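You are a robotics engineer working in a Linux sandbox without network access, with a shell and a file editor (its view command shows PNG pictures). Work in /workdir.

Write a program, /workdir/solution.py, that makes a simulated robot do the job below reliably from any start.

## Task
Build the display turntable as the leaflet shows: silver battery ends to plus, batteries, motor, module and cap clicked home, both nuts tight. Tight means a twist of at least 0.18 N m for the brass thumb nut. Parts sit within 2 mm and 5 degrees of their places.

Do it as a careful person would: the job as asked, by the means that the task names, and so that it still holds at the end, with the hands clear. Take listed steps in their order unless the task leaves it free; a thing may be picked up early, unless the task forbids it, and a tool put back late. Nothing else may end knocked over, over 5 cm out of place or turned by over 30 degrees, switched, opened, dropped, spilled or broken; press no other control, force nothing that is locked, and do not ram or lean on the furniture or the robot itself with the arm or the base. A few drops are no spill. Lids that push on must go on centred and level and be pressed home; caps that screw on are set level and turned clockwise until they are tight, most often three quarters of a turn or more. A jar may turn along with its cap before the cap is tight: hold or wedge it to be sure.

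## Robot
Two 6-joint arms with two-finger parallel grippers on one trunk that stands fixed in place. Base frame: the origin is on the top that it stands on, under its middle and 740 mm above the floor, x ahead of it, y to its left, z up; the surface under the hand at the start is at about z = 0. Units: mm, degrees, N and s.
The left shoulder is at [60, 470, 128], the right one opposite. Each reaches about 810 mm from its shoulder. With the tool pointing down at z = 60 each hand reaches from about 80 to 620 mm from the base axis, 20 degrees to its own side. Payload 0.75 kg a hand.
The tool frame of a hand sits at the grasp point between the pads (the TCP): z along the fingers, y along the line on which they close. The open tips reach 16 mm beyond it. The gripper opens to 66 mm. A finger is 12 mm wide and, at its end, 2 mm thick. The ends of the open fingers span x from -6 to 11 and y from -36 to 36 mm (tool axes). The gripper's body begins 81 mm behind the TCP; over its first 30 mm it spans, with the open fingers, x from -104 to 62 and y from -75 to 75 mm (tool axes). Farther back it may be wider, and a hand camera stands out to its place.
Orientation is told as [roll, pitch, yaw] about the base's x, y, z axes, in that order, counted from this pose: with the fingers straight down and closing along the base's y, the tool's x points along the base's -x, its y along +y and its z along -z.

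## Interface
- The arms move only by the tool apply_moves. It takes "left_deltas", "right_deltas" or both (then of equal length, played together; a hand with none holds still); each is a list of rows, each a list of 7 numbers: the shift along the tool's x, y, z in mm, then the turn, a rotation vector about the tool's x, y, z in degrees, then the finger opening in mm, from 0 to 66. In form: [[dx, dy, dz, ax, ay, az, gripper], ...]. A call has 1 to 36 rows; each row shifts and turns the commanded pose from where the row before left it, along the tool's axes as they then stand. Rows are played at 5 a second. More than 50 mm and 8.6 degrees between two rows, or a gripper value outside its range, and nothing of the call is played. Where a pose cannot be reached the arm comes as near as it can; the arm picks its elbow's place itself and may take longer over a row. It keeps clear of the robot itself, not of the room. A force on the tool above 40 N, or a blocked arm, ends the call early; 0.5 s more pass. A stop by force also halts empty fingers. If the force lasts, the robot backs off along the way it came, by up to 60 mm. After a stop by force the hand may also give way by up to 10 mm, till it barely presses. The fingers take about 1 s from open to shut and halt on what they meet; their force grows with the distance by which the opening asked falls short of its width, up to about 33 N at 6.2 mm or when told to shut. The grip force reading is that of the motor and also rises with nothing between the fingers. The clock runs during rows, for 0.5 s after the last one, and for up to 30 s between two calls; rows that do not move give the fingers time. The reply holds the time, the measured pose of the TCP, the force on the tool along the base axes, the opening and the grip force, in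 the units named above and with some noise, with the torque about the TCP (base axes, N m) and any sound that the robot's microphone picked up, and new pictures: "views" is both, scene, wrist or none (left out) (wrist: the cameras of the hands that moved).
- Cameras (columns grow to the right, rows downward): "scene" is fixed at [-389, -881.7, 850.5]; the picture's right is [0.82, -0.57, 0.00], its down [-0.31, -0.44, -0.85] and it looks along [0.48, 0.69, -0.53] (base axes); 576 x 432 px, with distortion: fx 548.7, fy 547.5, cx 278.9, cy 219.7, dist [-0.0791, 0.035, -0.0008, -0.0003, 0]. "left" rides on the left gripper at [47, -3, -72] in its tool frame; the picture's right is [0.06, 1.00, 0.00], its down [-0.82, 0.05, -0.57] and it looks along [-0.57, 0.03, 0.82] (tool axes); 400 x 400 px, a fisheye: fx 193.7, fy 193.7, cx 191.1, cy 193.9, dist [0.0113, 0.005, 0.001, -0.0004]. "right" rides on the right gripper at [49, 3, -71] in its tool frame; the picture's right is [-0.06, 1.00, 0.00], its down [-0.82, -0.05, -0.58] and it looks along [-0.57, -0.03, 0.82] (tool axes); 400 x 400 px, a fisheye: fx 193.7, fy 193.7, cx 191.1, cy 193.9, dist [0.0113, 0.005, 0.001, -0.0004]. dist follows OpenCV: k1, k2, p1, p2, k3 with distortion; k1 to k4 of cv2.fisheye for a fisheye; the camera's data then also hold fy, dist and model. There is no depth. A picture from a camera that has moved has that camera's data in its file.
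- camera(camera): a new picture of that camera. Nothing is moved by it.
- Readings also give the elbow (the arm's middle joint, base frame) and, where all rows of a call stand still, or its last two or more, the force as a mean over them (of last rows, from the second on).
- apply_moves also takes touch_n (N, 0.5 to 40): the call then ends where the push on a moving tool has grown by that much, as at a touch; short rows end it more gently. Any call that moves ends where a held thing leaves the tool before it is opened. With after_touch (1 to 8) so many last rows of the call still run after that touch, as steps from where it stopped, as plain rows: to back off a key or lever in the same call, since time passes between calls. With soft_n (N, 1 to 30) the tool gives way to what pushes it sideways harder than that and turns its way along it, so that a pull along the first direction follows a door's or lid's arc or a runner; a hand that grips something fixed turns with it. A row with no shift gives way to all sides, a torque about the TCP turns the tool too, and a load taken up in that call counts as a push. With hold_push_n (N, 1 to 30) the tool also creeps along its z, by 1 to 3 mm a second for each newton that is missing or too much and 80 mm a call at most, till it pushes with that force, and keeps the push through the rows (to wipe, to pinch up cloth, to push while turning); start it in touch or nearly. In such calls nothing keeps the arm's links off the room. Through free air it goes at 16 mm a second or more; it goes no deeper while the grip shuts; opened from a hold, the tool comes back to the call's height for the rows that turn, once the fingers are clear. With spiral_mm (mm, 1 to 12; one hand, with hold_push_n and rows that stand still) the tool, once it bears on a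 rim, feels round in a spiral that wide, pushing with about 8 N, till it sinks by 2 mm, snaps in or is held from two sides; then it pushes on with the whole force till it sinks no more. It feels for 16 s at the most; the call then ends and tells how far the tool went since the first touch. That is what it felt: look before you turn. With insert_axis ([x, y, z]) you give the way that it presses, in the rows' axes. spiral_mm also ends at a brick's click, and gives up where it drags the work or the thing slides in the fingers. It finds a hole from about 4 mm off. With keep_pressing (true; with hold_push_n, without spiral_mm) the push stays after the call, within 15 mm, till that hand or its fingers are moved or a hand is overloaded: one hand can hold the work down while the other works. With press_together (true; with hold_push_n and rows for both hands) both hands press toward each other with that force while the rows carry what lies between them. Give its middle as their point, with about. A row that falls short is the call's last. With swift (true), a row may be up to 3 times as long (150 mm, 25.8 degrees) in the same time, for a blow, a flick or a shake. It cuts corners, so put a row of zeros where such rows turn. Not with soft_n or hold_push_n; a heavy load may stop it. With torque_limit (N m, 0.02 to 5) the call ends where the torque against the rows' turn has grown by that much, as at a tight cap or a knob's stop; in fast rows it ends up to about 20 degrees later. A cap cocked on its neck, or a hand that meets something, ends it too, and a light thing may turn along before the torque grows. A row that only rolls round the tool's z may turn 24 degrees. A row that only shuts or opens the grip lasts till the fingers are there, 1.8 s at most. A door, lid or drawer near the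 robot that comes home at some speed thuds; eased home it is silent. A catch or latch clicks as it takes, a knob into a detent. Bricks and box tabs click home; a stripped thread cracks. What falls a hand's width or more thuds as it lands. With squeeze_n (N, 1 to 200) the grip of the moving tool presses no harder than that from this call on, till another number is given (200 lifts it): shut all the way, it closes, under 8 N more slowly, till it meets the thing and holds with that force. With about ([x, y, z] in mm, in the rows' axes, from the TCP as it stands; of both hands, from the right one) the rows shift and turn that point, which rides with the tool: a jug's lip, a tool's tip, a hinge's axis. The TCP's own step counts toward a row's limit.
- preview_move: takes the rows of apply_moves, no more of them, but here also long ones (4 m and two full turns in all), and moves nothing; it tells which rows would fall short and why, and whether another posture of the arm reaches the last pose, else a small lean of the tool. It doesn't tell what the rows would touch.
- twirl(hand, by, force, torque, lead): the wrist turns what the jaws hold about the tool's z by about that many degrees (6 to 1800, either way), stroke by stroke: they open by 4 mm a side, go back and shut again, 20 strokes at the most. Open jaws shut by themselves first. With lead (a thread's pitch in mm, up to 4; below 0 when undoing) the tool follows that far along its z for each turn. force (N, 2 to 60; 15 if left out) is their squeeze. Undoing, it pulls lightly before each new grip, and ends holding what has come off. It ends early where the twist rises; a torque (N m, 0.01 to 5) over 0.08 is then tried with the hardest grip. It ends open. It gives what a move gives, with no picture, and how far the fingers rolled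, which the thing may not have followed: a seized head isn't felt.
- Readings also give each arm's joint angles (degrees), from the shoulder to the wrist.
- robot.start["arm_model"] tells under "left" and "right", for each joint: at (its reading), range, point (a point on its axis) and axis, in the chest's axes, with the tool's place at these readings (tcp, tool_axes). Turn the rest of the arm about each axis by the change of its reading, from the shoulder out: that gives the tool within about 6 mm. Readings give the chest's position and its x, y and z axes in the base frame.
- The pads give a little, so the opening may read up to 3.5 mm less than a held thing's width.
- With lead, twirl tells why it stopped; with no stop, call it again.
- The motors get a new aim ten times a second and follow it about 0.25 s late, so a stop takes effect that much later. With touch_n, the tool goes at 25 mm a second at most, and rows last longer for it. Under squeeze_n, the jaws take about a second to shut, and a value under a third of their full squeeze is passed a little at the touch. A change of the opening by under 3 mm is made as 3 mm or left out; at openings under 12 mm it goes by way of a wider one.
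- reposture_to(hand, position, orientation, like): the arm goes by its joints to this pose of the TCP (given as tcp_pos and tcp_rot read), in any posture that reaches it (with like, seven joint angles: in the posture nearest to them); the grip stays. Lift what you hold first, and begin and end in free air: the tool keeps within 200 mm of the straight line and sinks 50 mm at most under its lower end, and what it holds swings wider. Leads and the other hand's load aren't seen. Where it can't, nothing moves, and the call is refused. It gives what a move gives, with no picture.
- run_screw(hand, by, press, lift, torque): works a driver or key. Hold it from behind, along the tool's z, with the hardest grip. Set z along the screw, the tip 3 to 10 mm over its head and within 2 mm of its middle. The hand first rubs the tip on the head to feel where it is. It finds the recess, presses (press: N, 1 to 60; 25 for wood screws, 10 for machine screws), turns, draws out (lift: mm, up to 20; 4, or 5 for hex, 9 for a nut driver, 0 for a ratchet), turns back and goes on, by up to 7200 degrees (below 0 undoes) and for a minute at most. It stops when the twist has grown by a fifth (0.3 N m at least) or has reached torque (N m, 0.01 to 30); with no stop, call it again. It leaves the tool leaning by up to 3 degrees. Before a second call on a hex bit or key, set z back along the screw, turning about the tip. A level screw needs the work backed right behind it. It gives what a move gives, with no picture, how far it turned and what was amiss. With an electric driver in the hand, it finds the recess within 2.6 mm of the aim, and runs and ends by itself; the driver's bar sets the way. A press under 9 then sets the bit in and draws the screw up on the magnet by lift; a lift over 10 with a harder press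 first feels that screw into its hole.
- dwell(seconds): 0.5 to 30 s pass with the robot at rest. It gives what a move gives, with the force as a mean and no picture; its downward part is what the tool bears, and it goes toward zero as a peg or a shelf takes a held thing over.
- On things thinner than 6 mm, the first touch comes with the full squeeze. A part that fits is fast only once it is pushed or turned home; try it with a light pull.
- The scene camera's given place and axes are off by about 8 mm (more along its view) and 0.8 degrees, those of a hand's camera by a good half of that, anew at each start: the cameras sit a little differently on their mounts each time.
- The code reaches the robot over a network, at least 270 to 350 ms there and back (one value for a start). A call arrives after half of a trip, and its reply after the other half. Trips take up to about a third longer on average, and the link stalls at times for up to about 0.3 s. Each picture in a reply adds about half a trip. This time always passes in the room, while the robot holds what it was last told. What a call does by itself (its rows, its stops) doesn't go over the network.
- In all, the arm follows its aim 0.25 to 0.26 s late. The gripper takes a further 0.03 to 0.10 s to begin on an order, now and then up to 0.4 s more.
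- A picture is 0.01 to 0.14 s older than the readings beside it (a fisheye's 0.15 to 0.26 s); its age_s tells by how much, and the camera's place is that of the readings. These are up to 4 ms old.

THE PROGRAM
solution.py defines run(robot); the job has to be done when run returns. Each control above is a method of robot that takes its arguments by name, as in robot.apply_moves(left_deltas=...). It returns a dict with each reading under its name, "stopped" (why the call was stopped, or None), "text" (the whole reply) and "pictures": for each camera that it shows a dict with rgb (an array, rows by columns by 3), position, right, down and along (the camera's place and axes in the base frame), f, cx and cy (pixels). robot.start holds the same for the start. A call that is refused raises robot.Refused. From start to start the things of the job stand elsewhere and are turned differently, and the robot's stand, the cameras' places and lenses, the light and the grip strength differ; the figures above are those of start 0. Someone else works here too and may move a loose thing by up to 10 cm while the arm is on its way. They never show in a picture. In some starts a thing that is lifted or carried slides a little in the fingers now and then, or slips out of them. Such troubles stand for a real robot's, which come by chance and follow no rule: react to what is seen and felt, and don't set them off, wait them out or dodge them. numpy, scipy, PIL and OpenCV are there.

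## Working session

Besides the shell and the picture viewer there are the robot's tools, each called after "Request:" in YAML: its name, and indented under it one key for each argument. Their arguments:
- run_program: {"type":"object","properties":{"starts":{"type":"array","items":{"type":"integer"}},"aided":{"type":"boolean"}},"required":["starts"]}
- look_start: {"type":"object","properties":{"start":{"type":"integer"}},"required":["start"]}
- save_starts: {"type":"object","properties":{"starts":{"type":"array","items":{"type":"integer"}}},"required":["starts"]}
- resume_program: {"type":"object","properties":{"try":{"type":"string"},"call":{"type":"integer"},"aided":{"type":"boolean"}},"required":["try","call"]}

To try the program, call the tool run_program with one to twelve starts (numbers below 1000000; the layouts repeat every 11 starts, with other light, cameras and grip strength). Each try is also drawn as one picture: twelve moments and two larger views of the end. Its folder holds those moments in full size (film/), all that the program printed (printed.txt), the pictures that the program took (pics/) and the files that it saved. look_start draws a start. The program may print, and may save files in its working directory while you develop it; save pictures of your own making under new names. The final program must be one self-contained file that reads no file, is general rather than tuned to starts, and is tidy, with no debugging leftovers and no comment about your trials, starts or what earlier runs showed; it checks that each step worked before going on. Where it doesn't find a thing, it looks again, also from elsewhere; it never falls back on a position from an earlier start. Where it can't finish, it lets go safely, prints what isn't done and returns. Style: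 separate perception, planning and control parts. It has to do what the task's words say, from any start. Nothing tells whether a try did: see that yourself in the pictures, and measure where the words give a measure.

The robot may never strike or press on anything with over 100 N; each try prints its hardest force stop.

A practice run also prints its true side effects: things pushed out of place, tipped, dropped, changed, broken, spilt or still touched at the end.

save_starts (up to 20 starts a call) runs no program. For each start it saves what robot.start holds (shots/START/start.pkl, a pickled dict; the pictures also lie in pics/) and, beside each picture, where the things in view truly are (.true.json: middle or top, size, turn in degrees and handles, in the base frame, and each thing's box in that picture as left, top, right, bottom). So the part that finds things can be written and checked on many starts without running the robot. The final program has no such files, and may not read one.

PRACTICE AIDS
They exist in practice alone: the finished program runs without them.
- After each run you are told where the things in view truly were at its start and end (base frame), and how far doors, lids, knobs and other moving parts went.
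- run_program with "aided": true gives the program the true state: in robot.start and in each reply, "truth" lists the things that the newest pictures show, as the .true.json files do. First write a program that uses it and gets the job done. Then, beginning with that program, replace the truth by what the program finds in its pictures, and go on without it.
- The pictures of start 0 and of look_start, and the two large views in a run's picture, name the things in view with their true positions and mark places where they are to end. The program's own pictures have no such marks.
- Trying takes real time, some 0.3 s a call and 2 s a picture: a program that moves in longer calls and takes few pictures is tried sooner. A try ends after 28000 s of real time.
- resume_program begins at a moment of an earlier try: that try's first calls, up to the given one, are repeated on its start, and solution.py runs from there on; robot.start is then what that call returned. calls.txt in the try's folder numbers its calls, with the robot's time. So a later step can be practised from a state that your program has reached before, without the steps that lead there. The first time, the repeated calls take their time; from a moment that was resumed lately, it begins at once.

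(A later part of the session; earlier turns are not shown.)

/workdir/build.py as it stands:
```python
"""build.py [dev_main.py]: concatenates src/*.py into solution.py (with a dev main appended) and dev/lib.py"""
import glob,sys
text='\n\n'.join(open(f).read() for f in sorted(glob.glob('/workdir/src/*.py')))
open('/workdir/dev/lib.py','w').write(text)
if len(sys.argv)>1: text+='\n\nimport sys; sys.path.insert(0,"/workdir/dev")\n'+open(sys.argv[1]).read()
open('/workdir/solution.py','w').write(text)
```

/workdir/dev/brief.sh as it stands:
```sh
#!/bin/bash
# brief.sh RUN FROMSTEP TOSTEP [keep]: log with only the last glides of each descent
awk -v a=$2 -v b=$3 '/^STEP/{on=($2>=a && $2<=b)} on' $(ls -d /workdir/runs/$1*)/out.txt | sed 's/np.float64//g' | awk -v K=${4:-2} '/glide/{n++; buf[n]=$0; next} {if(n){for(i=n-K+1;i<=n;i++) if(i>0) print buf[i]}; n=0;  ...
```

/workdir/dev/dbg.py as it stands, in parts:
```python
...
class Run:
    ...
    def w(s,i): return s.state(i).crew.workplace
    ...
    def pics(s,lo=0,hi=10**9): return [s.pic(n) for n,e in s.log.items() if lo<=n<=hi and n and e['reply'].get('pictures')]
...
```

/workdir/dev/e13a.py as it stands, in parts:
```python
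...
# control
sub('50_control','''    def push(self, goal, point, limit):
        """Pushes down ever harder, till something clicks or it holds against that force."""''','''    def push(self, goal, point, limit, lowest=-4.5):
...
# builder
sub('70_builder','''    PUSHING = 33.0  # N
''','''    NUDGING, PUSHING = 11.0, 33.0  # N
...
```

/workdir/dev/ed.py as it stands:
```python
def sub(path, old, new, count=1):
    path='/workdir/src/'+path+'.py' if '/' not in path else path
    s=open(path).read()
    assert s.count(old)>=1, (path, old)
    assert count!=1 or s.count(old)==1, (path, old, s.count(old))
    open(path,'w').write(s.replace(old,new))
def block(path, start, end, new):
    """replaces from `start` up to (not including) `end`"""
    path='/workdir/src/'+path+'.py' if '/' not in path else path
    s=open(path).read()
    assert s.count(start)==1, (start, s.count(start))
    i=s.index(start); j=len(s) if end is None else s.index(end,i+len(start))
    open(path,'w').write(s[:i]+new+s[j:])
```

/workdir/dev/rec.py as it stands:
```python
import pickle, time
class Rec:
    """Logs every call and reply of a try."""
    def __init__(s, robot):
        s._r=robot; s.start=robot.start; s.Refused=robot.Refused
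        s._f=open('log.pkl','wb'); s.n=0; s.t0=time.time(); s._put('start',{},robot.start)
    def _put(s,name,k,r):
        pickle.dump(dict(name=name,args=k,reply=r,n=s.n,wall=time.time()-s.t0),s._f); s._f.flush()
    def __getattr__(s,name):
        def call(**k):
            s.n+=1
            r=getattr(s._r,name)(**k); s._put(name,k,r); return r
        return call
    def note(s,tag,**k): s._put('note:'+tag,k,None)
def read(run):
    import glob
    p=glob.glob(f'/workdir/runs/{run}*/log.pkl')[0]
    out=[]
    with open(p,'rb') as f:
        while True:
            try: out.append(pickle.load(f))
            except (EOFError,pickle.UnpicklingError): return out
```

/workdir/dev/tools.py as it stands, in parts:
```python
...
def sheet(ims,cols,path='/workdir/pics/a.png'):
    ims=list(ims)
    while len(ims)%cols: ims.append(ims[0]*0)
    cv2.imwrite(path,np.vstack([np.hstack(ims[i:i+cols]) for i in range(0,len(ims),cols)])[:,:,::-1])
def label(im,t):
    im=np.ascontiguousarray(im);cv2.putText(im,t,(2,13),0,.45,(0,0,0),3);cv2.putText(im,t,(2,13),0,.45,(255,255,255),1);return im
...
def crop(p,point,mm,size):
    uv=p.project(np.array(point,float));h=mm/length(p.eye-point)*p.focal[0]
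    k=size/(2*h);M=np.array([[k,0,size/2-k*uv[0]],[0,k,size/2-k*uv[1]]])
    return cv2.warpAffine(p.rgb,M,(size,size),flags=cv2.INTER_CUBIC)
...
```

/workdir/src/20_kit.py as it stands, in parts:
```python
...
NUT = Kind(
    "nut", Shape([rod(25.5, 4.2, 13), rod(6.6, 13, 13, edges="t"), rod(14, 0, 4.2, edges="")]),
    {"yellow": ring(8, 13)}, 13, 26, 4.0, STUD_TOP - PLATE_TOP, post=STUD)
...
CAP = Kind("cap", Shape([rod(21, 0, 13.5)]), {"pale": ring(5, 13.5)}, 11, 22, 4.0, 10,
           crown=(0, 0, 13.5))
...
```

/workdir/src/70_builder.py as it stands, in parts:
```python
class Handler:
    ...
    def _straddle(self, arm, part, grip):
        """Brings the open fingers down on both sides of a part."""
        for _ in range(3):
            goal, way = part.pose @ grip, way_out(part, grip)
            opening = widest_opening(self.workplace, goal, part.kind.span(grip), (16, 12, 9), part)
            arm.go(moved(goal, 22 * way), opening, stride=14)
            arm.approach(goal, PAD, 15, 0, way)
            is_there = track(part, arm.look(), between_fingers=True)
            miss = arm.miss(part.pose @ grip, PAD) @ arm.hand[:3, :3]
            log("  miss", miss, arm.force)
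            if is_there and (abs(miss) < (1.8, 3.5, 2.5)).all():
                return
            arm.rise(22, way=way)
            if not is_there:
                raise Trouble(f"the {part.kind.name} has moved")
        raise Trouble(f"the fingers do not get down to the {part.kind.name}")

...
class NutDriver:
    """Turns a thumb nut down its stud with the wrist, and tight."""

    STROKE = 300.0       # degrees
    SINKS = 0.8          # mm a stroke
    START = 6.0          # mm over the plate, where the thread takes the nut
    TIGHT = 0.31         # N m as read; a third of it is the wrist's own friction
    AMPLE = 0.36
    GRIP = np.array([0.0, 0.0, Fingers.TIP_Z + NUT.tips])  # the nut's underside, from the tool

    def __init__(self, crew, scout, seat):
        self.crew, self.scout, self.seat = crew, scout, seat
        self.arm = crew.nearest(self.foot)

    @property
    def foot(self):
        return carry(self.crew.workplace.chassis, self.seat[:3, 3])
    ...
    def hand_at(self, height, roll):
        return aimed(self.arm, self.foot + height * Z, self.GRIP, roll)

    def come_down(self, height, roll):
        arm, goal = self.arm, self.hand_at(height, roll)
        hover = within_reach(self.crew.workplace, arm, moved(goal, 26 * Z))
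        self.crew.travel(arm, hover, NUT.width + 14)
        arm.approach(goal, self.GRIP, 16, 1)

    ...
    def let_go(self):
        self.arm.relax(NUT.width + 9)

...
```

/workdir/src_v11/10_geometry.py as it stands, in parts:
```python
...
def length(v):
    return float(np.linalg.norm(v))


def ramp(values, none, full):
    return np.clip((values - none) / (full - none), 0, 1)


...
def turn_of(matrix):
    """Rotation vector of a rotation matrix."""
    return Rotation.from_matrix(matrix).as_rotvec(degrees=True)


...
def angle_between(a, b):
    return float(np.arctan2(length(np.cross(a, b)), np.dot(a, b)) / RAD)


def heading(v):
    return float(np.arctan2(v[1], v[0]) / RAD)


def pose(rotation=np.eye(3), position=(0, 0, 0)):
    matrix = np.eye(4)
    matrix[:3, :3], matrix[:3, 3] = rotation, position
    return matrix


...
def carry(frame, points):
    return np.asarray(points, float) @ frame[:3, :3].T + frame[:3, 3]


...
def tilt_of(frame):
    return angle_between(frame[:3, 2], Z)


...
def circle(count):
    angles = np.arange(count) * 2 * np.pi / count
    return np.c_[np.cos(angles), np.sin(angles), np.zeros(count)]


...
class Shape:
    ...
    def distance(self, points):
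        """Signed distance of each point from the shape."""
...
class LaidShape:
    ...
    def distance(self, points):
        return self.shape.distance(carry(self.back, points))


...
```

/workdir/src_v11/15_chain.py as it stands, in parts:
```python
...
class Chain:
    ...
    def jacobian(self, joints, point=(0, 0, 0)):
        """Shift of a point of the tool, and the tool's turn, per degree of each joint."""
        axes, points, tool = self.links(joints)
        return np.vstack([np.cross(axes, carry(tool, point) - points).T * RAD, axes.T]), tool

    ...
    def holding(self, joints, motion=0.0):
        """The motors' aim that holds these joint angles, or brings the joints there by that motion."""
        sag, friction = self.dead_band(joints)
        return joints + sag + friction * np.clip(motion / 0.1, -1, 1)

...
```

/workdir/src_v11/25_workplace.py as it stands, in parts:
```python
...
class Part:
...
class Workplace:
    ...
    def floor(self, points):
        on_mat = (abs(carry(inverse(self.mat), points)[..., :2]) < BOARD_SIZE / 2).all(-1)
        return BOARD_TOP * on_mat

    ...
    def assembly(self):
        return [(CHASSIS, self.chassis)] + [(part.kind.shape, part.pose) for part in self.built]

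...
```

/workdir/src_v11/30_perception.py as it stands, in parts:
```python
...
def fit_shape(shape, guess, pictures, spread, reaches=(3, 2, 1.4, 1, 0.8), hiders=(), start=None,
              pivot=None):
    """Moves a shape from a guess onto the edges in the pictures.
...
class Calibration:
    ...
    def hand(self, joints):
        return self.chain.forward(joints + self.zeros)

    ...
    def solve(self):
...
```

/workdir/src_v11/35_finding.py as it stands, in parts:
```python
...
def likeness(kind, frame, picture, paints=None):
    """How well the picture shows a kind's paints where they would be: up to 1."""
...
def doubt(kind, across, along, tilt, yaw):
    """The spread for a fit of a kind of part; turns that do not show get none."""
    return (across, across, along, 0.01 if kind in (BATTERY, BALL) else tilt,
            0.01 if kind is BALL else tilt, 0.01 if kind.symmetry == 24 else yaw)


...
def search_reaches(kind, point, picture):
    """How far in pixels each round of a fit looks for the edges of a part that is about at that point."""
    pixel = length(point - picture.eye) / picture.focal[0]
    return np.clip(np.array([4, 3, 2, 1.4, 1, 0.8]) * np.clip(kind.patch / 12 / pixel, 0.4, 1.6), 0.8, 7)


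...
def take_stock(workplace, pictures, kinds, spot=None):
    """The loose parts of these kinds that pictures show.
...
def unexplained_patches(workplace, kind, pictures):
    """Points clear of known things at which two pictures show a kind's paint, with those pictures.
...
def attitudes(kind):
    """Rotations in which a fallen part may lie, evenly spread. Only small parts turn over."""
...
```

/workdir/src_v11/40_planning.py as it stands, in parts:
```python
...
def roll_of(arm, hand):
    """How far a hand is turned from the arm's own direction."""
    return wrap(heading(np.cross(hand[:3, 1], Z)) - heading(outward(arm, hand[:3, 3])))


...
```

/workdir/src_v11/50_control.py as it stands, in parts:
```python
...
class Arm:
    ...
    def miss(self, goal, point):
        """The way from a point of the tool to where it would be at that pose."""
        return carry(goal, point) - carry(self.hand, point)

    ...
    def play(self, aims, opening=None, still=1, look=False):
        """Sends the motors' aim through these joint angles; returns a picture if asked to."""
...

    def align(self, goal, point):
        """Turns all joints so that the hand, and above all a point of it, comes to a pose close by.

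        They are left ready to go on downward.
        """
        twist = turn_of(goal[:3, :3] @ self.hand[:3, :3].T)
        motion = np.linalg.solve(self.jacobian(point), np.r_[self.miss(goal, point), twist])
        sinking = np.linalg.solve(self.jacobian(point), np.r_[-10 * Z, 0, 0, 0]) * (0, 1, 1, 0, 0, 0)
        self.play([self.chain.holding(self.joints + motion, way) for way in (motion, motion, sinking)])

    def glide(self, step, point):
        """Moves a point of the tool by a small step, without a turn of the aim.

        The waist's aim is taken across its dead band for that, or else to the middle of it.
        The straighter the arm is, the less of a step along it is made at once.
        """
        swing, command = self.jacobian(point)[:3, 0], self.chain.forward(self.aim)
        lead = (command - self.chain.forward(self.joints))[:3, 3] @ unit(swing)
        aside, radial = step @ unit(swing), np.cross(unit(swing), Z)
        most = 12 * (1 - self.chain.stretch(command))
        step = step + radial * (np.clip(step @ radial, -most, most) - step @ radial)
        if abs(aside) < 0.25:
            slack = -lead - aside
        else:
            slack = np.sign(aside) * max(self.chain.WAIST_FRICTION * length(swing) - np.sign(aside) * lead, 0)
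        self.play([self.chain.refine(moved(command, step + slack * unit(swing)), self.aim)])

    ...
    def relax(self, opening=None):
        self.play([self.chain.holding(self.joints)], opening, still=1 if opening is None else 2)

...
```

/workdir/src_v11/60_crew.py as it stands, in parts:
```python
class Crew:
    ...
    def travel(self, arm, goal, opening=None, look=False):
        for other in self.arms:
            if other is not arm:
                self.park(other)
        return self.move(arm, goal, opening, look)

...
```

```bash
cd /workdir/dev; python3 - <<'E'
from ed import *
block('50_control','    def align(self, goal, point):','    def glide(','''    def align(self, goal, point, onward=-Z):
        """Turns all joints so that the hand, and above all a point of it, comes to a pose close by.

        They are left ready to go on that way.
        """
        twist = turn_of(goal[:3, :3] @ self.hand[:3, :3].T)
        motion = np.linalg.solve(self.jacobian(point), np.r_[self.miss(goal, point), twist])
        ready = np.linalg.solve(self.jacobian(point), np.r_[10 * onward, 0, 0, 0]) * (0, 1, 1, 0, 0, 0)
        self.play([self.chain.holding(self.joints + motion, way) for way in (motion, motion, ready)])

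''')
sub('70_builder','''        for _ in range(3):
            goal = self.hand_at(height, roll_of(arm, arm.hand))
            if length(arm.miss(goal, self.GRIP)) > 1.2:
                arm.align(goal, self.GRIP)
''','''        for leeway in (1.2, 1.2, 1.5, 2, 2.5, 2.5):
            goal = self.hand_at(height, roll_of(arm, arm.hand))
            if length(arm.miss(goal, self.GRIP)) > leeway:
                arm.align(goal, self.GRIP, onward=0 * Z)
''')
sub('70_builder','self.arm.relax(NUT.width + 9)','self.arm.relax(NUT.width + 16)')
sub('70_builder','self.crew.travel(arm, hover, NUT.width + 14)','self.crew.travel(arm, hover, NUT.width + 16)')
E
cd ..; dev/brief.sh 039_start55 10 10 1 170 | sed -n '/LOST/,$p' | cut -c1-150 | head -70
```

```text
LOST nut [178.37 187.6   58.56] [-129.99   78.3    -0.47]
  inspect left [('nut', [174.4, 184.7, 8.4], 0, (0.71)), ('ball', [260.3, 226.8, 8.9], 0, (0.46))]
PLAN nut left 0.52 (6.0, 26) None
  track [-0.2  -0.17 -0.08 -0.1   0.17  0.  ] 0.68 0.68 98
     glide [-0.13  0.46 -0.76] [-0.03 -0.22 -0.08] [-0.3 -1.4  3.7] 0 
  track [ 0.22 -0.15  0.02  0.28  0.2   0.  ] 0.74 0.7213968 99
  miss [-1.08  0.25 -0.85] [-0.3  -1.16  3.02]
  closed 24.50 [ 0.64 -3.16  6.  ]
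  inhand [ 0.02 -0.04  0.4  -1.01 -0.26  0.01] 0.71 0.73
    pic 801 held [ 1.5   0.04 19.66] tilt 1.16 w 24.30 [([369.0, 30.0, 126.0], 4)] ERR left nut| 1.06 0.75 -2.20 0.13 1.29
  chassis [ 0.02  0.63 -0.51 -0.02  0.04  0.03] 0.72 122
  post [-0.38  1.22 -0.  ] 0.46 115
     glide [-0.3   0.07  9.48] [ 0.2  -0.04 -0.02] [ 1.8 -3.   1.7] 0 
  at [-0.3   0.07  9.48]
     glide [ 0.15 -0.5   5.27] [-0.05 -0.21 -0.01] [ 3.  -4.6  8.7] 0.70 
  down 5.27 
  chassis [1.05 0.19 0.24 0.06 0.05 0.07] 0.66 463
  seated [-0.1   0.98  5.41  1.03 -0.77 -0.01] 0.72 1.00 193
  chassis [ 0.26 -0.11 -0.08  0.04  0.08  0.07] 0.67 428
  seated [ 0.3   1.18  4.97  1.4  -1.72 -0.01] 0.73 1.00 191
     glide [0.37 0.06 0.21] [-0.16 -0.22 -0.04] [ 4.3 -5.2  2.4] 0 
  grip [0.37 0.06 0.21]
  stroke 4.97 [0.74 0.13 4.47] -146.55 0.08 24.30
  grip [0.36 0.07 0.42]
  stroke 4.17 [0.45 0.35 3.79] -145.93 0.13 24.10
  grip [ 0.34 -0.    0.02]
  stroke 3.37 [-0.3   0.51  2.3 ] -145.69 0.10 24.10
  grip [ 0.09 -0.2  -1.56]
  stroke 2.57 [ 0.6   0.51 -0.1 ] -145.66 0.09 24.10
  grip [-0.2  -0.5  -0.48]
  stroke 1.77 [ 0.56  0.52 -1.02] -145.55 0.10 24.10
  grip [-0.31  0.44 -1.87]
  stroke 0.97 [-0.09  0.68 -2.  ] -145.42 0.11 24.10
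  grip [-0.11 -0.19 -2.91]
  !! 876 ['stopped in row 26 (left hand): the torque grew by the amount asked; the commanded pose is now the measured one'] [367.03  31.67  88.41] 24.
  snug 0.30 [ 0.49  0.76 -3.7 ] -130.61 -0.20 24.10
     glide [ 0.1   0.49 -1.21] [-0.13 -0.08 -0.15] [ 3.4 -4.2  2.5] 0 
  grip [ 0.59 -0.08 -1.  ]
  twist 0.11 0.51 [ 0.53  0.28 -2.31] 24.90
  twist 0.13 0.73 [ 0.42  0.19 -2.31] 24.90
  twist 0.12 0.53 [ 0.42  0.09 -2.31] 24.90
  grip [-0.36  0.55 -0.59]
  twist 0.11 0.23 [-0.33  0.54 -0.4 ] 24.90
  twist 0.10 0.34 [-0.32  0.54 -0.4 ] 24.90
  twist 0.10 0.50 [-0.36  0.65 -0.39] 24.90
  grip [ 0.1  -0.14  0.19]
  twist 0.11 0.72 [-0.01  0.09  0.39] 24.90
  twist 0.10 0.33 [-0.1   0.09  0.39] 24.90
  twist 0.17 0.74 [-0.09  0.09  0.29] 24.90
  grip [-0.22  0.45 -0.3 ]
  twist 0.15 0.51 [-0.09  0.21 -0.11] 24.90
  twist 0.11 0.58 [-0.22  0.09 -0.11] 24.90
  twist 0.07 0.50 [-0.21  0.11 -0.21] 24.90
  chassis [-0.46 -0.05  0.09  0.    0.08 -0.02] 0.68 449
  seated [-0.18  0.88  0.15  1.91 -0.98 -0.02] 0.74 1.00 192
TROUBLE the nut is not tight
  chassis [ 0.5  -0.04 -0.01 -0.01  0.08 -0.04] 0.68 449
  seated [-0.08  0.44 -0.36 -0.12 -1.   -0.  ] 0.74 1.00 193
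     glide [-0.13 -0.54  0.72] [ 0.11  0.02 -0.24] [ 3.7 -5.5  2.8] 0 
  grip [-0.13 -0.54  0.72]
  !! 937 ['stopped in row 6 (left hand): the torque grew by the amount asked; the commanded pose is now the measured one'] [364.95  30.76  92.53] 24.1
  snug 0.30 [-1.46 -0.2   0.33] 93.08 -0.19 24.10
     glide [-0.38 -0.13  1.5 ] [-0.17 -0.17 -0.24] [ 1.3 -2.2  1.2] 0.28 
  grip [-0.2  -0.28 -0.79]
  twist 0.28 0.88 [-0.84  0.94 -2.45] 24.10
  twist 0.30 1.11 [-0.93  0.96 -2.45] 24.10
  twist 0.31 0.79 [-0.95  1.04 -2.55] 24.30
  grip [-0.62  1.12 -0.96]
  twist 0.33 0.92 [-1.98  1.96 -0.45] 24.30
  twist 0.35 1.03 [-2.21  2.52 -0.54] 24.50
```

```bash
cd /workdir/dev; python3 - <<'E'
from ed import *
sub('70_builder',"Fingers.TIP_Z + NUT.tips])","Fingers.TIP_Z + NUT.tips + 1])")
E
cd ..; dev/brief.sh 039_start44 1 1 7 150 | head -30;  dev/brief.sh 039_start44 13 13 3 150 | head -24; grep -h "^  closed" runs/03[89]_*/out.txt | tr -d '[]' | awk '{print int($5/2)*2}' | sort -n | uniq -c | tr '\n' ' '
```

```text
STEP 1 battery call 102 sim 275.60 wall 208.56 cpu 32.82
  inspect left [('battery', [203.9, 522.2, -0.7], 0, (0.61))]
PLAN battery left 24.06 (28.0, 49.5) (array([115., 165.,   0.]), 0.0)
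  track [-0.02 -0.61  0.07 -0.   -0.01 -3.2 ] 0.60 0.60 106
     glide [ 0.09  0.84 13.16] [0.4  0.14 0.54] [0.5 1.3 2.6] 0 
     glide [ 0.68  0.24 10.48] [0.41 0.14 0.54] [0.5 2.3 3.7] 0 
     glide [0.37 0.14 8.59] [0.41 0.14 0.44] [0.1 1.2 2.9] 0 
     glide [0.35 0.53 6.21] [0.36 0.05 0.19] [0.2 1.2 3.5] 0 
     glide [-0.28  0.24  2.74] [0.4  0.13 0.05] [1.4 0.3 3.8] 0 
     glide [-0.36  0.41  1.35] [ 0.31 -0.03 -0.06] [-1.1  0.8  9. ] 0 
     glide [-0.35  0.3   1.16] [ 0.27 -0.11 -0.11] [-0.2  3.2 12.6] 0.35 
  track [-0.35  0.44 -0.11  0.    0.14  3.14] 0.73 0.73 106
  miss [-0.79  0.14  1.01] [-0.39  2.63 13.4 ]
  closed 12.90 [ 1.16 -0.44  4.75]
TROUBLE the fingers missed the battery
  inspect left [('battery', [218.6, 539.9, 0.0], 0, (0.59))]
PLAN battery left 2.45 (14.0, 14) None
  track [-0.52  0.19 -0.15  0.    0.09 -0.09] 0.66 0.66 119
     glide [ 0.35 -0.17 12.91] [ 0.3  -0.21  0.1 ] [1.  0.8 2.7] 0 
     glide [-0.17 -0.27 10.63] [ 0.3  -0.21  0.  ] [ 2.  -1.3  3.1] 0 
     glide [-0.19 -0.38  9.15] [ 0.27 -0.08  0.08] [ 1.5 -0.3  3. ] 0 
     glide [0.5  0.14 6.16] [ 0.35 -0.13  0.08] [ 1.  -1.5  3. ] 0 
     glide [0.4  0.42 2.58] [ 0.35 -0.13  0.09] [2.3 0.6 2.7] 0 
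     glide [0.5  0.54 0.39] [ 0.44 -0.18  0.09] [ 1.7 -0.2  3.1] 0 
  track [ 0.27  0.01 -0.23  0.   -0.02  0.04] 0.66 0.66 119
  miss [0.11 0.01 0.57] [1.05 0.05 3.22]
  closed 12.90 [0.48 0.49 4.13]
  inhand [ 0.41  0.14 -0.33  0.09 -1.94  0.36] 0.53 0.58
    pic 249 held [-0.07 -0.01 21.7 ] tilt 1.17 w 12.90 [([297.0, 169.0, 69.0], 7)] 
  chassis [-0.1  -0.18  0.23  0.01 -0.01 -0.02] 0.60 334
STEP 13 ball call 926 sim 1689.00 wall 962.02 cpu 71.17
  inspect right [('cap', [472.2, -139.8, -2.9], 0, (0.41))]
  strays [([470.0, -148.0, 16.0], 0, (0.41))]
PLAN ball right 3.46 (14.0, 14) None
  track [ 0.31  0.78  0.06 -0.    0.   -0.  ] 0.42 0.42 32
     glide [-0.26 -0.28  4.41] [0.21 0.04 0.1 ] [0.8 1.4 2.9] 0 
     glide [-0.09 -0.18  1.79] [0.16 0.13 0.1 ] [0.3 0.2 2.7] 0 
     glide [ 0.4   0.46 -0.6 ] [0.22 0.04 0.12] [1.1 0.4 2.5] 0 
  track [-0.84  0.37  0.   -0.   -0.   -0.  ] 0.33 0.33 32
  miss [ 0.68  0.59 -1.22] [1.06 0.68 2.6 ]
  closed 0.00 [-1.35 -0.15  4.36]
TROUBLE the fingers missed the ball
  inspect left [('ball', [174.7, 23.7, 9.4], 0, (0.51))]
PLAN ball left 1.26 (6.0, 14) None
  track [ 0.29 -0.    0.02  0.    0.   -0.  ] 0.50 0.50 32
     glide [-0.23  0.45  3.13] [-0.12 -0.03 -0.14] [ 0.4 -2.   2.7] 0 
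     glide [-0.13 -0.27  1.22] [-0.21 -0.06 -0.04] [-0.8 -1.4  2.1] 0 
     glide [-0.03  0.04 -0.48] [-0.21 -0.06 -0.04] [ 0.5 -1.9  2.3] 0 
  track [-0.31  2.08  0.02 -0.   -0.   -0.  ] 0.38 0.38 32
  miss [ 1.91  0.21 -0.57] [ 0.53 -1.45  2.7 ]
     glide [ 0.1  -0.33  3.99] [-0.18 -0.15 -0.15] [-0.1 -1.4  1. ] 0 
     glide [-0.3   0.07  2.09] [-0.18 -0.15 -0.15] [ 0.  -2.   3.2] 0 
     glide [-0.21 -0.31 -0.49] [-0.08 -0.12 -0.15] [ 0.6 -0.5  2.4] 0 
  track [ 1.99 -1.02  0.04  0.    0.   -0.  ] 0.46 0.46 32
     50 0     199 2     140 4      16 6       1 10       2 14 
```

```bash
cd /workdir; dev/brief.sh 039_start44 15 15 1 200 | grep -v "glide\|chassis\|  at \|push" | head -50; echo; dev/brief.sh 038_start33 15 15 1 200 | grep -v "glide\|chassis\|  at \|push" | head -40
```

```text
STEP 15 cap call 1065 sim 1968.90 wall 1102.97 cpu 84.62
SURVEY 13 [('cap', [467.0, -148.0, 6.0], (0.45))]
  inspect right [('cap', [471.4, -147.6, -1.4], 0, (0.38))]
  strays [([472.0, -147.0, 2.0], 19, (0.45)), ([462.0, -150.0, 13.0], 101, (0.45)), ([462.0, -150.0, 13.0], 101, (0.44))]
  hole 150.00 [ 74.1   95.3  107.83]
  hole 48.67 [ 69.87  81.5  106.33]
PLAN cap right 51.90 (170.0, 22) (array([187. , -15. ,  23.5]), 180.0)
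  track [-0.58 -1.47  0.    0.11  0.02 -0.  ] 0.33 0.26 81
TROUBLE the cap has moved
  inspect right [('cap', [467.7, -146.9, 3.1], 29, (0.4))]
  strays [([462.0, -148.0, 14.0], 98, (0.44)), ([471.0, -148.0, -2.0], 11, (0.44)), ([480.0, -148.0, 13.0], 107, (0.43))]
  hole 102.00 [ 61.1  78.8 102. ]
  hole 137.67 [115.33 121.63 144.17]
PLAN cap right 10.15 (28.0, 22) None
  track [ 0.62 -1.04 -0.    0.2   0.12  0.  ] 0.26 0.26 81
TROUBLE the cap has moved
  inspect right [('cap', [467.0, -149.2, 3.2], 28, (0.38))]
  strays [([466.0, -148.0, 8.0], 84, (0.45)), ([470.0, -144.0, 6.0], 22, (0.43)), ([469.0, -154.0, 13.0], 121, (0.43))]
  hole 5.00 [22.53 24.63 27.17]
PLAN cap right 18.34 (91.0, 22) (array([188.96,  -8.54,  20.5 ]), 90.0)
  track [-2.89 -1.79 -0.58 -0.24  0.17 -0.  ] 0.53 0.42 81
  track [ 0.11  0.62 -0.28  0.05  0.78  0.  ] 0.56 0.45 81
  miss [-0.03 -1.03 -0.96] [1.08 0.69 2.36]
  closed 20.70 [2.13 1.9  3.77]
  inhand [-0.19 -0.02  0.08  0.01  0.45 -0.01] 0.51 0.51
    pic 1108 held [-9.51 -0.09 10.34] tilt 90.64 w 20.70 [([194.0, -14.0, 52.0], 90)] 
  inspect right []
  strays [([185.0, -20.0, 20.0], 92, (0.58)), ([185.0, -20.0, 21.0], 93, (0.58)), ([185.0, -21.0, 21.0], 95, (0.57))]
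  hole 70.67 [69.   71.47 74.  ]
PLAN cap right 8.22 (59.0, 22) (array([196.04, -45.  ,  14.6 ]), 25.999999999999996)
  track [-0.51  0.06 -0.07  0.12  0.11 -0.  ] 0.44 0.35 81
  track [ 0.15 -0.14  0.04  0.18  0.25  0.  ] 0.67 0.53 79
  miss [-0.78 -0.13  1.05] [-1.46 -2.99  1.98]
  closed 20.70 [-1.2  -5.2   1.88]
  inhand [-0.31  0.01  0.08  0.    0.61 -0.  ] 0.65 0.65
    pic 1138 held [-10.83   0.06  18.49] tilt 27.01 w 20.70 [([205.0, -44.0, 55.0], 24)] 
  inspect left [('cap', [197.2, -43.0, 8.1], 0, (0.76))]
  hole 252.67 [254.   254.33 254.83]
  hole 253.33 [249.63 253.57 254.  ]
PLAN cap left 0.06 (0.0, 22) None
  track [ 0.12  0.15 -0.04  0.21  0.21 -0.  ] 0.72 0.72 79
  track [ 0.03 -0.41 -0.06  0.04 -0.16 -0.  ] 0.61 0.61 80
  miss [ 0.06  0.1  -0.18] [ 0.47 -1.96  2.36]
  closed 21.10 [-0.62  1.78  3.71]
  inhand [-0.12  0.39  0.23  2.56  0.68  0.  ] 0.62 0.64
    pic 1171 held [ 1.51  0.06 19.76] tilt 0.19 w 21.10 [([313.0, 108.0, 142.0], 1)] ERR left cap| 0.59 -0.14 -1.90 -0.42 0.44
  down 5.88 
  seated [0.02 0.32 0.55 0.63 2.46 0.  ] 0.72 1.00 160
END 1192 1256.34 cpu 113.11 MB 225

STEP 15 cap call 1206 sim 2246.50 wall 1148.06 cpu 101.98
  inspect right [('cap', [471.6, -141.0, -1.7], 0, (0.49))]
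  strays [([464.0, -142.0, 11.0], 95, (0.59)), ([462.0, -143.0, 13.0], 103, (0.52)), ([462.0, -143.0, 13.0], 103, (0.52))]
  hole 5.309896 [30.12 32.62 39.09]
PLAN cap right 66.16 (131.0, 22) (array([187. , -15. ,  23.5]), 180.0)
  track [ 0.34 -0.18  0.1   0.13 -0.22 -0.  ] 0.40 0.32 82
  track [-0.4   0.05 -0.07  0.15  0.06 -0.  ] 0.27 0.22 80
  miss [ 1.18 -1.72  0.12] [-4.48 -5.33  2.07]
  closed 20.90 [-3.23 -4.32  1.61]
  inhand [  3.36   0.1    2.26  -0.11 -10.54  -0.07] 0.53 0.67
    pic 1224 held [-2.13  0.38  8.11] tilt 179.50 w 20.90 [([194.0, -15.0, 45.0], 170)] 
  inspect right [('cap', [188.4, -18.5, 9.6], 0, (0.55))]
PLAN cap right 5.00 (0.0, 22) (array([187., -15.,  10.]), 0.0)
  track [-0.23 -0.29  0.15  0.2   0.08 -0.  ] 0.48 0.48 79
  track [-0.04 -0.03  0.16  0.26 -0.2   0.  ] 0.49 0.32148635 79
  miss [-1.12 -0.23 -2.33] [-2.67 -7.56  0.75]
  closed 20.90 [-2.66 -7.51 -0.16]
  inhand [-0.02 -0.01  0.25  0.65 -0.17  0.  ] 0.54 0.56
    pic 1248 held [ 0.02  0.25 17.59] tilt 0.69 w 20.90 [([194.0, -14.0, 50.0], 179)] 
  inspect left [('cap', [187.8, -14.9, 9.2], 0, (0.74))]
PLAN cap left 0.00 (0.0, 22) None
  track [-0.27  0.09  0.15 -0.41 -0.07  0.  ] 0.65 0.65 79
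  track [-0.07  0.25  0.15 -0.56 -0.19  0.  ] 0.60 0.60 79
  miss [-0.39  0.41 -0.92] [ 0.06 -0.15  2.82]
  closed 20.90 [ 1.03 -3.26  4.  ]
  inhand [-0.07  0.27  0.24  0.29  0.08  0.  ] 0.65 0.69
    pic 1278 held [-0.02  0.01 18.43] tilt 0.23 w 20.90 [([312.0, 106.0, 142.0], 178)] 
  down 9.06 
  seated [ 1.92  0.66 -1.08 -0.47  3.6  -0.02] 0.20 0.5911169 120
  seated [ 1.54  0.02 -0.72  2.75  3.69 -0.02] 0.20 0.6801983 124
  seated [ 2.59  0.27 -2.34 -0.17  3.38  0.  ] 0.23 0.73969686 115
NOT SEATED?
  strays [([285.0, 132.0, 89.0], 12, (0.79)), ([285.0, 131.0, 89.0], 11, (0.79)), ([286.0, 129.0, 102.0], 169, (0.79))]
TROUBLE the cap has not stayed in its seat
  inspect left []
  strays [([287.0, 128.0, 89.0], 7, (0.81)), ([287.0, 129.0, 89.0], 7, (0.81)), ([287.0, 129.0, 89.0], 7, (0.81))]
PLAN cap left 0.98 (6.0, 22) None
  track [-0.2  -0.16 -0.03  0.09 -0.49 -0.  ] 0.72 0.72 78
  track [ 0.54 -0.04 -0.09 -0.04 -0.16  0.  ] 0.55 0.5144556 79
  miss [-0.95 -0.59 -2.14] [ 0.94 -1.31  2.57]
```

```bash
cd /workdir; python3 build.py dev/m_full.py; cd dev; cat > t_cap.py <<'E'
from dbg import *
R=Run('039_start44',1065,1108); w=R.w(15); w.loose=[]
ps=[p for p in R.pics() if length(p.hand[:2,3]-(467,-148))<70 and p.hand[2,3]<130]
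for p in ps: print(p.n,p.side,p.hand[:3,3].round(),round(roll_of(R.arms[p.side],p.hand)),round(angle_between(p.hand[:3,2],-Z)),round(p.fingers.opening),[(t['centre'],t['tilt'],t['yaw']) for t in p.truth if 'cap' in t['name']])
sheet([label(crop(p,(466,-148,10),30,300),str(p.n)) for p in ps],4)
E
python3 t_cap.py
```

```text
1083 right [ 463. -148.   95.] 57 1 66 [([476.0, -148.0, 11.0], 85, 104.0)]
1084 right [ 471. -148.   85.] -27 9 66 [([476.0, -148.0, 11.0], 85, 104.0)]
1086 right [ 467. -158.   74.] 144 13 52 [([476.0, -148.0, 11.0], 85, 104.0)]
1087 right [ 469. -154.  104.] 91 0 66 [([476.0, -148.0, 11.0], 85, 104.0)]
1088 right [ 471. -150.   95.] 5 9 66 [([476.0, -148.0, 11.0], 85, 104.0)]
1089 right [ 488. -171.   77.] 6 31 52 [([476.0, -148.0, 11.0], 85, 104.0)]
1090 right [ 462. -153.   86.] 6 8 66 [([476.0, -148.0, 11.0], 85, 104.0)]
1091 right [ 468. -160.   82.] -77 9 66 [([476.0, -148.0, 11.0], 85, 104.0)]
1092 right [ 441. -154.   51.] -36 9 66 [([476.0, -148.0, 11.0], 85, 104.0)]
1094 right [ 473. -148.   76.] 146 8 52 [([476.0, -148.0, 11.0], 85, 104.0)]
1104 right [ 473. -150.   22.] 147 7 38 [([476.0, -148.0, 11.0], 85, 104.0)]
1106 right [ 473. -149.   21.] 147 7 21 [([476.0, -148.0, 11.0], 85, 102.0)]
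1107 right [ 472. -150.   51.] 147 7 21 [([476.0, -149.0, 41.0], 85, 103.0)]
```

View /workdir/pics/a.png

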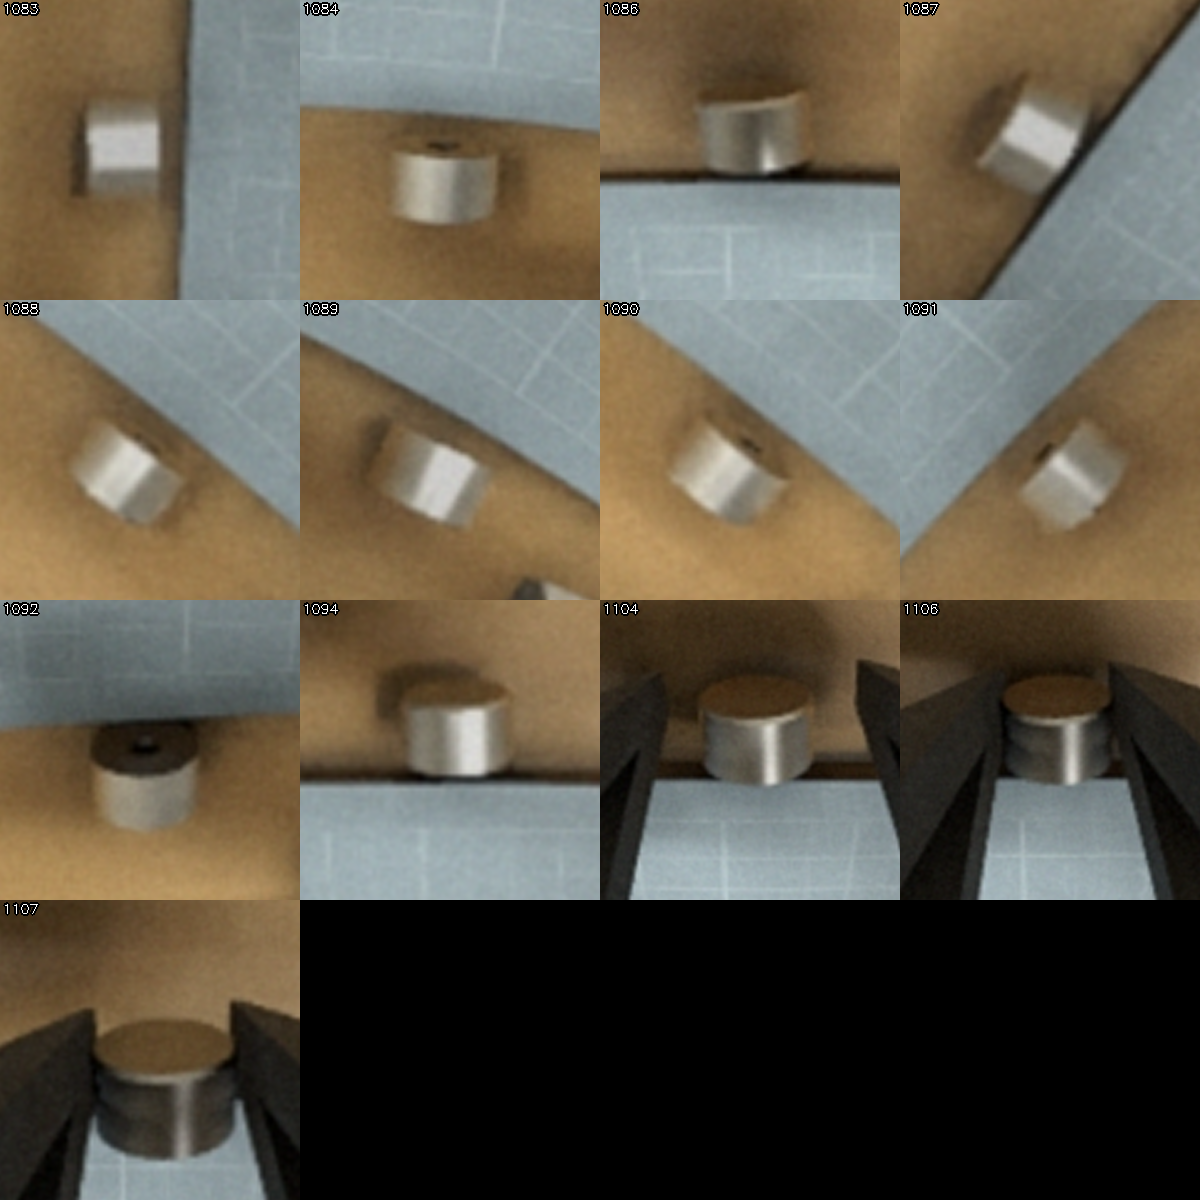

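```bash
cd /workdir/dev; cat > t_cap.py <<'E'
from dbg import *
R=Run('039_start44',1065,1108); w=R.w(15); w.loose=[]
P={p.n:p for p in R.pics()}
spot=np.array([469,-148,12.])
def strays(views,point):
    kind=CAP; spread=doubt(kind,5,5,9,12); reaches=search_reaches(kind,point,views[0])
    def judged(guess, reaches):
        fit = fit_shape(kind.shape, guess, views, spread, reaches, w.assembly())
        sunk = np.mean(w.distance(carry(fit.pose, kind.shape.skin)) < -2.5)
        looks = np.mean([likeness(kind, fit.pose, view) for view in views])
        p=Part(kind, fit.pose, fit.score * looks * ramp(sunk, 0.3, 0.05) * ramp(fit.points, 20, 50)); p.f=fit.score; p.l=looks; return p
    middles = [(r, kind.patch_middle if r[2, 2] > 0.5 else kind.height / 2 * Z) for r in attitudes(kind)]
    rough = [judged(pose(r, point - r @ m), reaches[:3:2]) for r, m in middles]
    return sorted([judged(p.pose, reaches) for p in sorted(rough, key=lambda p: -p.score)[:12]],key=lambda p:-p.score)
for ns in ((1083,1084),(1087,1088),(1090,1091),(1083,1084,1087),(1083,1084,1086),(1087,1088,1091),(1083,1084,1087,1091),(1083,1084,1086,1091)):
    views=[P[n] for n in ns]; t=time.time()
    pa=[pt for pt,_ in unexplained_patches(w,CAP,views) if length((pt-spot)[:2])<40]
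    S=strays(views,pa[0] if pa else spot); out=[]
    for p in S:
        key=(round(tilt_of(p.pose)/30),)
        if key not in [k for k,_ in out]: out.append((key,(carry(p.pose,6.75*Z).round().tolist(),round(tilt_of(p.pose)),round(heading(p.pose[:3,2])),round(p.f,2),round(float(p.l),2),round(float(p.score),2))))
    up=[round(float(p.score),2) for p in take_stock(w,views,[CAP],spot)]
    print(ns,pa[0].round() if pa else None,up,[o for _,o in out[:3]],round(time.time()-t))
E
python3 t_cap.py
```

```text
(1083, 1084) [ 470. -150.   22.] [0.38] [([470.0, -149.0, 8.0], 19, -148, 0.45, 0.99, 0.45), ([468.0, -149.0, 12.0], 101, 10, 0.45, 1.0, 0.45), ([469.0, -147.0, 12.0], 62, -94, 0.4, 1.0, 0.4)] 2
(1087, 1088) [ 471. -150.   20.] [0.4] [([468.0, -146.0, 13.0], 98, 13, 0.44, 1.0, 0.44), ([472.0, -148.0, 4.0], 11, 2, 0.44, 1.0, 0.44), ([474.0, -148.0, 11.0], 107, 179, 0.43, 1.0, 0.43)] 3
(1090, 1091) [ 472. -149.   16.] [0.38] [([472.0, -148.0, 8.0], 84, 3, 0.45, 1.0, 0.45), ([469.0, -146.0, 12.0], 22, -126, 0.43, 0.99, 0.43), ([470.0, -149.0, 10.0], 121, 81, 0.44, 0.97, 0.43)] 2
(1083, 1084, 1087) [ 470. -150.   22.] [0.39] [([469.0, -149.0, 11.0], 98, 14, 0.46, 1.0, 0.46), ([472.0, -148.0, 4.0], 11, 16, 0.43, 1.0, 0.43), ([472.0, -147.0, 4.0], 171, -153, 0.43, 0.93, 0.4)] 3
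(1083, 1084, 1086) [ 471. -150.   21.] [0.37] [([469.0, -149.0, 10.0], 101, 9, 0.47, 0.94, 0.44), ([471.0, -149.0, 8.0], 28, -152, 0.42, 0.99, 0.42), ([471.0, -149.0, 8.0], 152, 31, 0.42, 0.95, 0.4)] 3
(1087, 1088, 1091) [ 472. -149.   16.] [0.38] [([474.0, -149.0, 11.0], 106, 180, 0.45, 0.93, 0.42), ([472.0, -149.0, 5.0], 11, 19, 0.4, 1.0, 0.4), ([472.0, -149.0, 5.0], 169, -156, 0.4, 0.97, 0.39)] 4
(1083, 1084, 1087, 1091) [ 470. -150.   22.] [0.39] [([469.0, -149.0, 10.0], 100, 8, 0.46, 1.0, 0.46), ([472.0, -148.0, 4.0], 11, 15, 0.41, 1.0, 0.41), ([472.0, -148.0, 4.0], 170, -159, 0.42, 0.92, 0.39)] 4
(1083, 1084, 1086, 1091) [ 471. -150.   21.] [0.36] [([469.0, -149.0, 10.0], 100, 7, 0.46, 0.95, 0.44), ([471.0, -148.0, 8.0], 155, 27, 0.39, 0.98, 0.38), ([471.0, -148.0, 8.0], 25, -153, 0.39, 0.99, 0.38)] 4
```

```bash
cd /workdir/dev; sed -i 's/^for ns in .*/for ns in ((1083,1084,1092),(1083,1084,1094),(1083,1084,1092,1094),(1087,1088,1092,1094),(1090,1091,1086,1089),(1090,1091,1094,1089),(1092,1094)):/' t_cap.py; python3 t_cap.py
```

```text
(1083, 1084, 1092) [ 471. -149.   20.] [0.37] [([471.0, -149.0, 11.0], 90, 2, 0.5, 1.0, 0.5), ([470.0, -149.0, 10.0], 30, -153, 0.4, 0.95, 0.38), ([470.0, -149.0, 10.0], 151, 28, 0.39, 0.93, 0.36)] 3
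(1083, 1084, 1094) [ 471. -149.   21.] [0.4] [([470.0, -149.0, 9.0], 27, -11, 0.42, 1.0, 0.42), ([471.0, -148.0, 5.0], 7, -82, 0.41, 1.0, 0.41), ([471.0, -150.0, 8.0], 127, 67, 0.38, 0.99, 0.37)] 3
(1083, 1084, 1092, 1094) [ 471. -149.   20.] [0.4] [([468.0, -149.0, 12.0], 101, 5, 0.45, 0.99, 0.44), ([471.0, -149.0, 9.0], 31, -156, 0.41, 0.96, 0.39), ([471.0, -149.0, 9.0], 150, 25, 0.42, 0.92, 0.38)] 4
(1087, 1088, 1092, 1094) [ 493. -147.  102.] [0.4] [([498.0, -144.0, 103.0], 67, -175, 0.28, 0.95, 0.26), ([496.0, -144.0, 104.0], 115, 11, 0.25, 0.95, 0.23), ([492.0, -145.0, 104.0], 143, 38, 0.23, 0.95, 0.22)] 6
(1090, 1091, 1086, 1089) [ 471. -149.   20.] [] [([469.0, -149.0, 10.0], 101, 8, 0.46, 0.95, 0.44), ([471.0, -151.0, 7.0], 33, 115, 0.37, 0.99, 0.37), ([470.0, -148.0, 7.0], 128, 80, 0.39, 0.95, 0.35)] 6
(1090, 1091, 1094, 1089) [ 471. -149.   20.] [0.36] [([470.0, -151.0, 6.0], 35, 103, 0.41, 1.0, 0.41), ([470.0, -149.0, 7.0], 125, 80, 0.41, 0.98, 0.4), ([471.0, -149.0, 8.0], 154, -18, 0.39, 0.92, 0.36)] 5
(1092, 1094) [ 471. -149.   20.] [0.44] [([468.0, -150.0, 12.0], 100, 2, 0.5, 1.0, 0.5), ([471.0, -149.0, 11.0], 19, -4, 0.5, 0.99, 0.49), ([471.0, -150.0, 12.0], 160, 172, 0.47, 0.9, 0.42)] 3
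```

```bash
cd /workdir/dev; cat > t_cap.py <<'E'
from dbg import *
R=Run('039_start44',1065,1108); w=R.w(15); w.loose=[]
P={p.n:p for p in R.pics()}
spot=np.array([469,-148,12.])
def poise(w,kind,frame):
    skin=carry(frame,kind.shape.skin); d=w.distance(skin)
    touching=skin[d<d.min()+2]-skin.mean(0)
    return 1-0.15*ramp((touching@circle(16).T).min(0).max(),0,3)
def strays(views,point):
    kind=CAP; spread=doubt(kind,5,5,9,12); reaches=search_reaches(kind,point,views[0])
    def judged(guess, reaches):
        fit = fit_shape(kind.shape, guess, views, spread, reaches, w.assembly())
        sunk = np.mean(w.distance(carry(fit.pose, kind.shape.skin)) < -2.5)
        looks = np.mean([likeness(kind, fit.pose, view) for view in views])
        p=Part(kind, fit.pose, fit.score * looks * ramp(sunk, 0.3, 0.05) * ramp(fit.points, 20, 50)*poise(w,kind,fit.pose)); p.f=fit.score; p.l=looks; return p
    G=[]
    for r in attitudes(kind):
        G.append(pose(r,point-r@kind.patch_middle))
        sk=kind.shape.skin@r.T
        G.append(pose(r,(point-sk.mean(0))*(X+Y)+(w.floor(point)-sk[:,2].min())*Z))
    rough = [judged(g, reaches[:3:2]) for g in G]
    return sorted([judged(p.pose, reaches) for p in sorted(rough, key=lambda p: -p.score)[:12]],key=lambda p:-p.score)
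for ns in ((1083,1084),(1087,1088),(1090,1091),(1083,1084,1087),(1083,1084,1086),(1087,1088,1091),(1083,1084,1087,1091),(1083,1084,1094),(1090,1091,1094,1089),(1092,1094)):
    views=[P[n] for n in ns]; t=time.time()
    pa=[pt for pt,_ in unexplained_patches(w,CAP,views) if length((pt-spot)[:2])<20]
    S=strays(views,pa[0] if pa else spot); out=[]
    for p in S:
        key=(round(abs(tilt_of(p.pose)-90)/30),)
        if key not in [k for k,_ in out]: out.append((key,(carry(p.pose,6.75*Z).round().tolist(),round(tilt_of(p.pose)),round(heading(p.pose[:3,2])),round(p.f,2),round(float(p.score),2))))
    up=[round(float(p.score),2) for p in take_stock(w,views,[CAP],spot)]
    print(ns,up,[o for _,o in out[:3]],round(time.time()-t))
E
python3 t_cap.py
```

```text
(1083, 1084) [0.38] [([471.0, -149.0, 10.0], 86, 2, 0.47, 0.47), ([469.0, -147.0, 11.0], 61, -96, 0.41, 0.4), ([471.0, -148.0, 5.0], 5, 49, 0.39, 0.39)] 4
(1087, 1088) [0.4] [([469.0, -149.0, 10.0], 97, 16, 0.48, 0.48), ([471.0, -148.0, 8.0], 29, -27, 0.43, 0.43), ([472.0, -148.0, 4.0], 11, 3, 0.43, 0.38)] 5
(1090, 1091) [0.38] [([472.0, -148.0, 8.0], 85, 3, 0.46, 0.46), ([470.0, -149.0, 9.0], 58, -99, 0.45, 0.42), ([470.0, -149.0, 8.0], 30, 12, 0.4, 0.4)] 4
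(1083, 1084, 1087) [0.39] [([469.0, -149.0, 10.0], 99, 8, 0.47, 0.47), ([472.0, -148.0, 4.0], 12, 1, 0.43, 0.41), ([471.0, -147.0, 6.0], 27, -30, 0.39, 0.35)] 6
(1083, 1084, 1086) [0.37] [([469.0, -149.0, 10.0], 101, 10, 0.47, 0.44), ([470.0, -149.0, 9.0], 28, -15, 0.39, 0.39), ([472.0, -147.0, 4.0], 7, -123, 0.38, 0.38)] 6
(1087, 1088, 1091) [0.38] [([469.0, -149.0, 9.0], 100, 4, 0.48, 0.41), ([471.0, -148.0, 8.0], 29, -27, 0.39, 0.39), ([472.0, -149.0, 5.0], 12, 17, 0.39, 0.35)] 7
(1083, 1084, 1087, 1091) [0.39] [([469.0, -149.0, 10.0], 99, 10, 0.45, 0.45), ([470.0, -149.0, 9.0], 28, -10, 0.37, 0.37), ([471.0, -148.0, 5.0], 13, 11, 0.41, 0.36)] 8
(1083, 1084, 1094) [0.4] [([470.0, -149.0, 9.0], 26, -4, 0.43, 0.43), ([468.0, -150.0, 12.0], 102, 6, 0.46, 0.39), ([471.0, -149.0, 6.0], 13, 90, 0.36, 0.31)] 6
(1090, 1091, 1094, 1089) [0.36] [([470.0, -149.0, 7.0], 125, 80, 0.42, 0.41), ([470.0, -149.0, 10.0], 29, -18, 0.38, 0.38)] 9
(1092, 1094) [0.44] [([472.0, -149.0, 11.0], 21, -25, 0.49, 0.48), ([473.0, -149.0, 9.0], 3, 1, 0.43, 0.43), ([473.0, -149.0, 11.0], 56, 73, 0.35, 0.35)] 5
```

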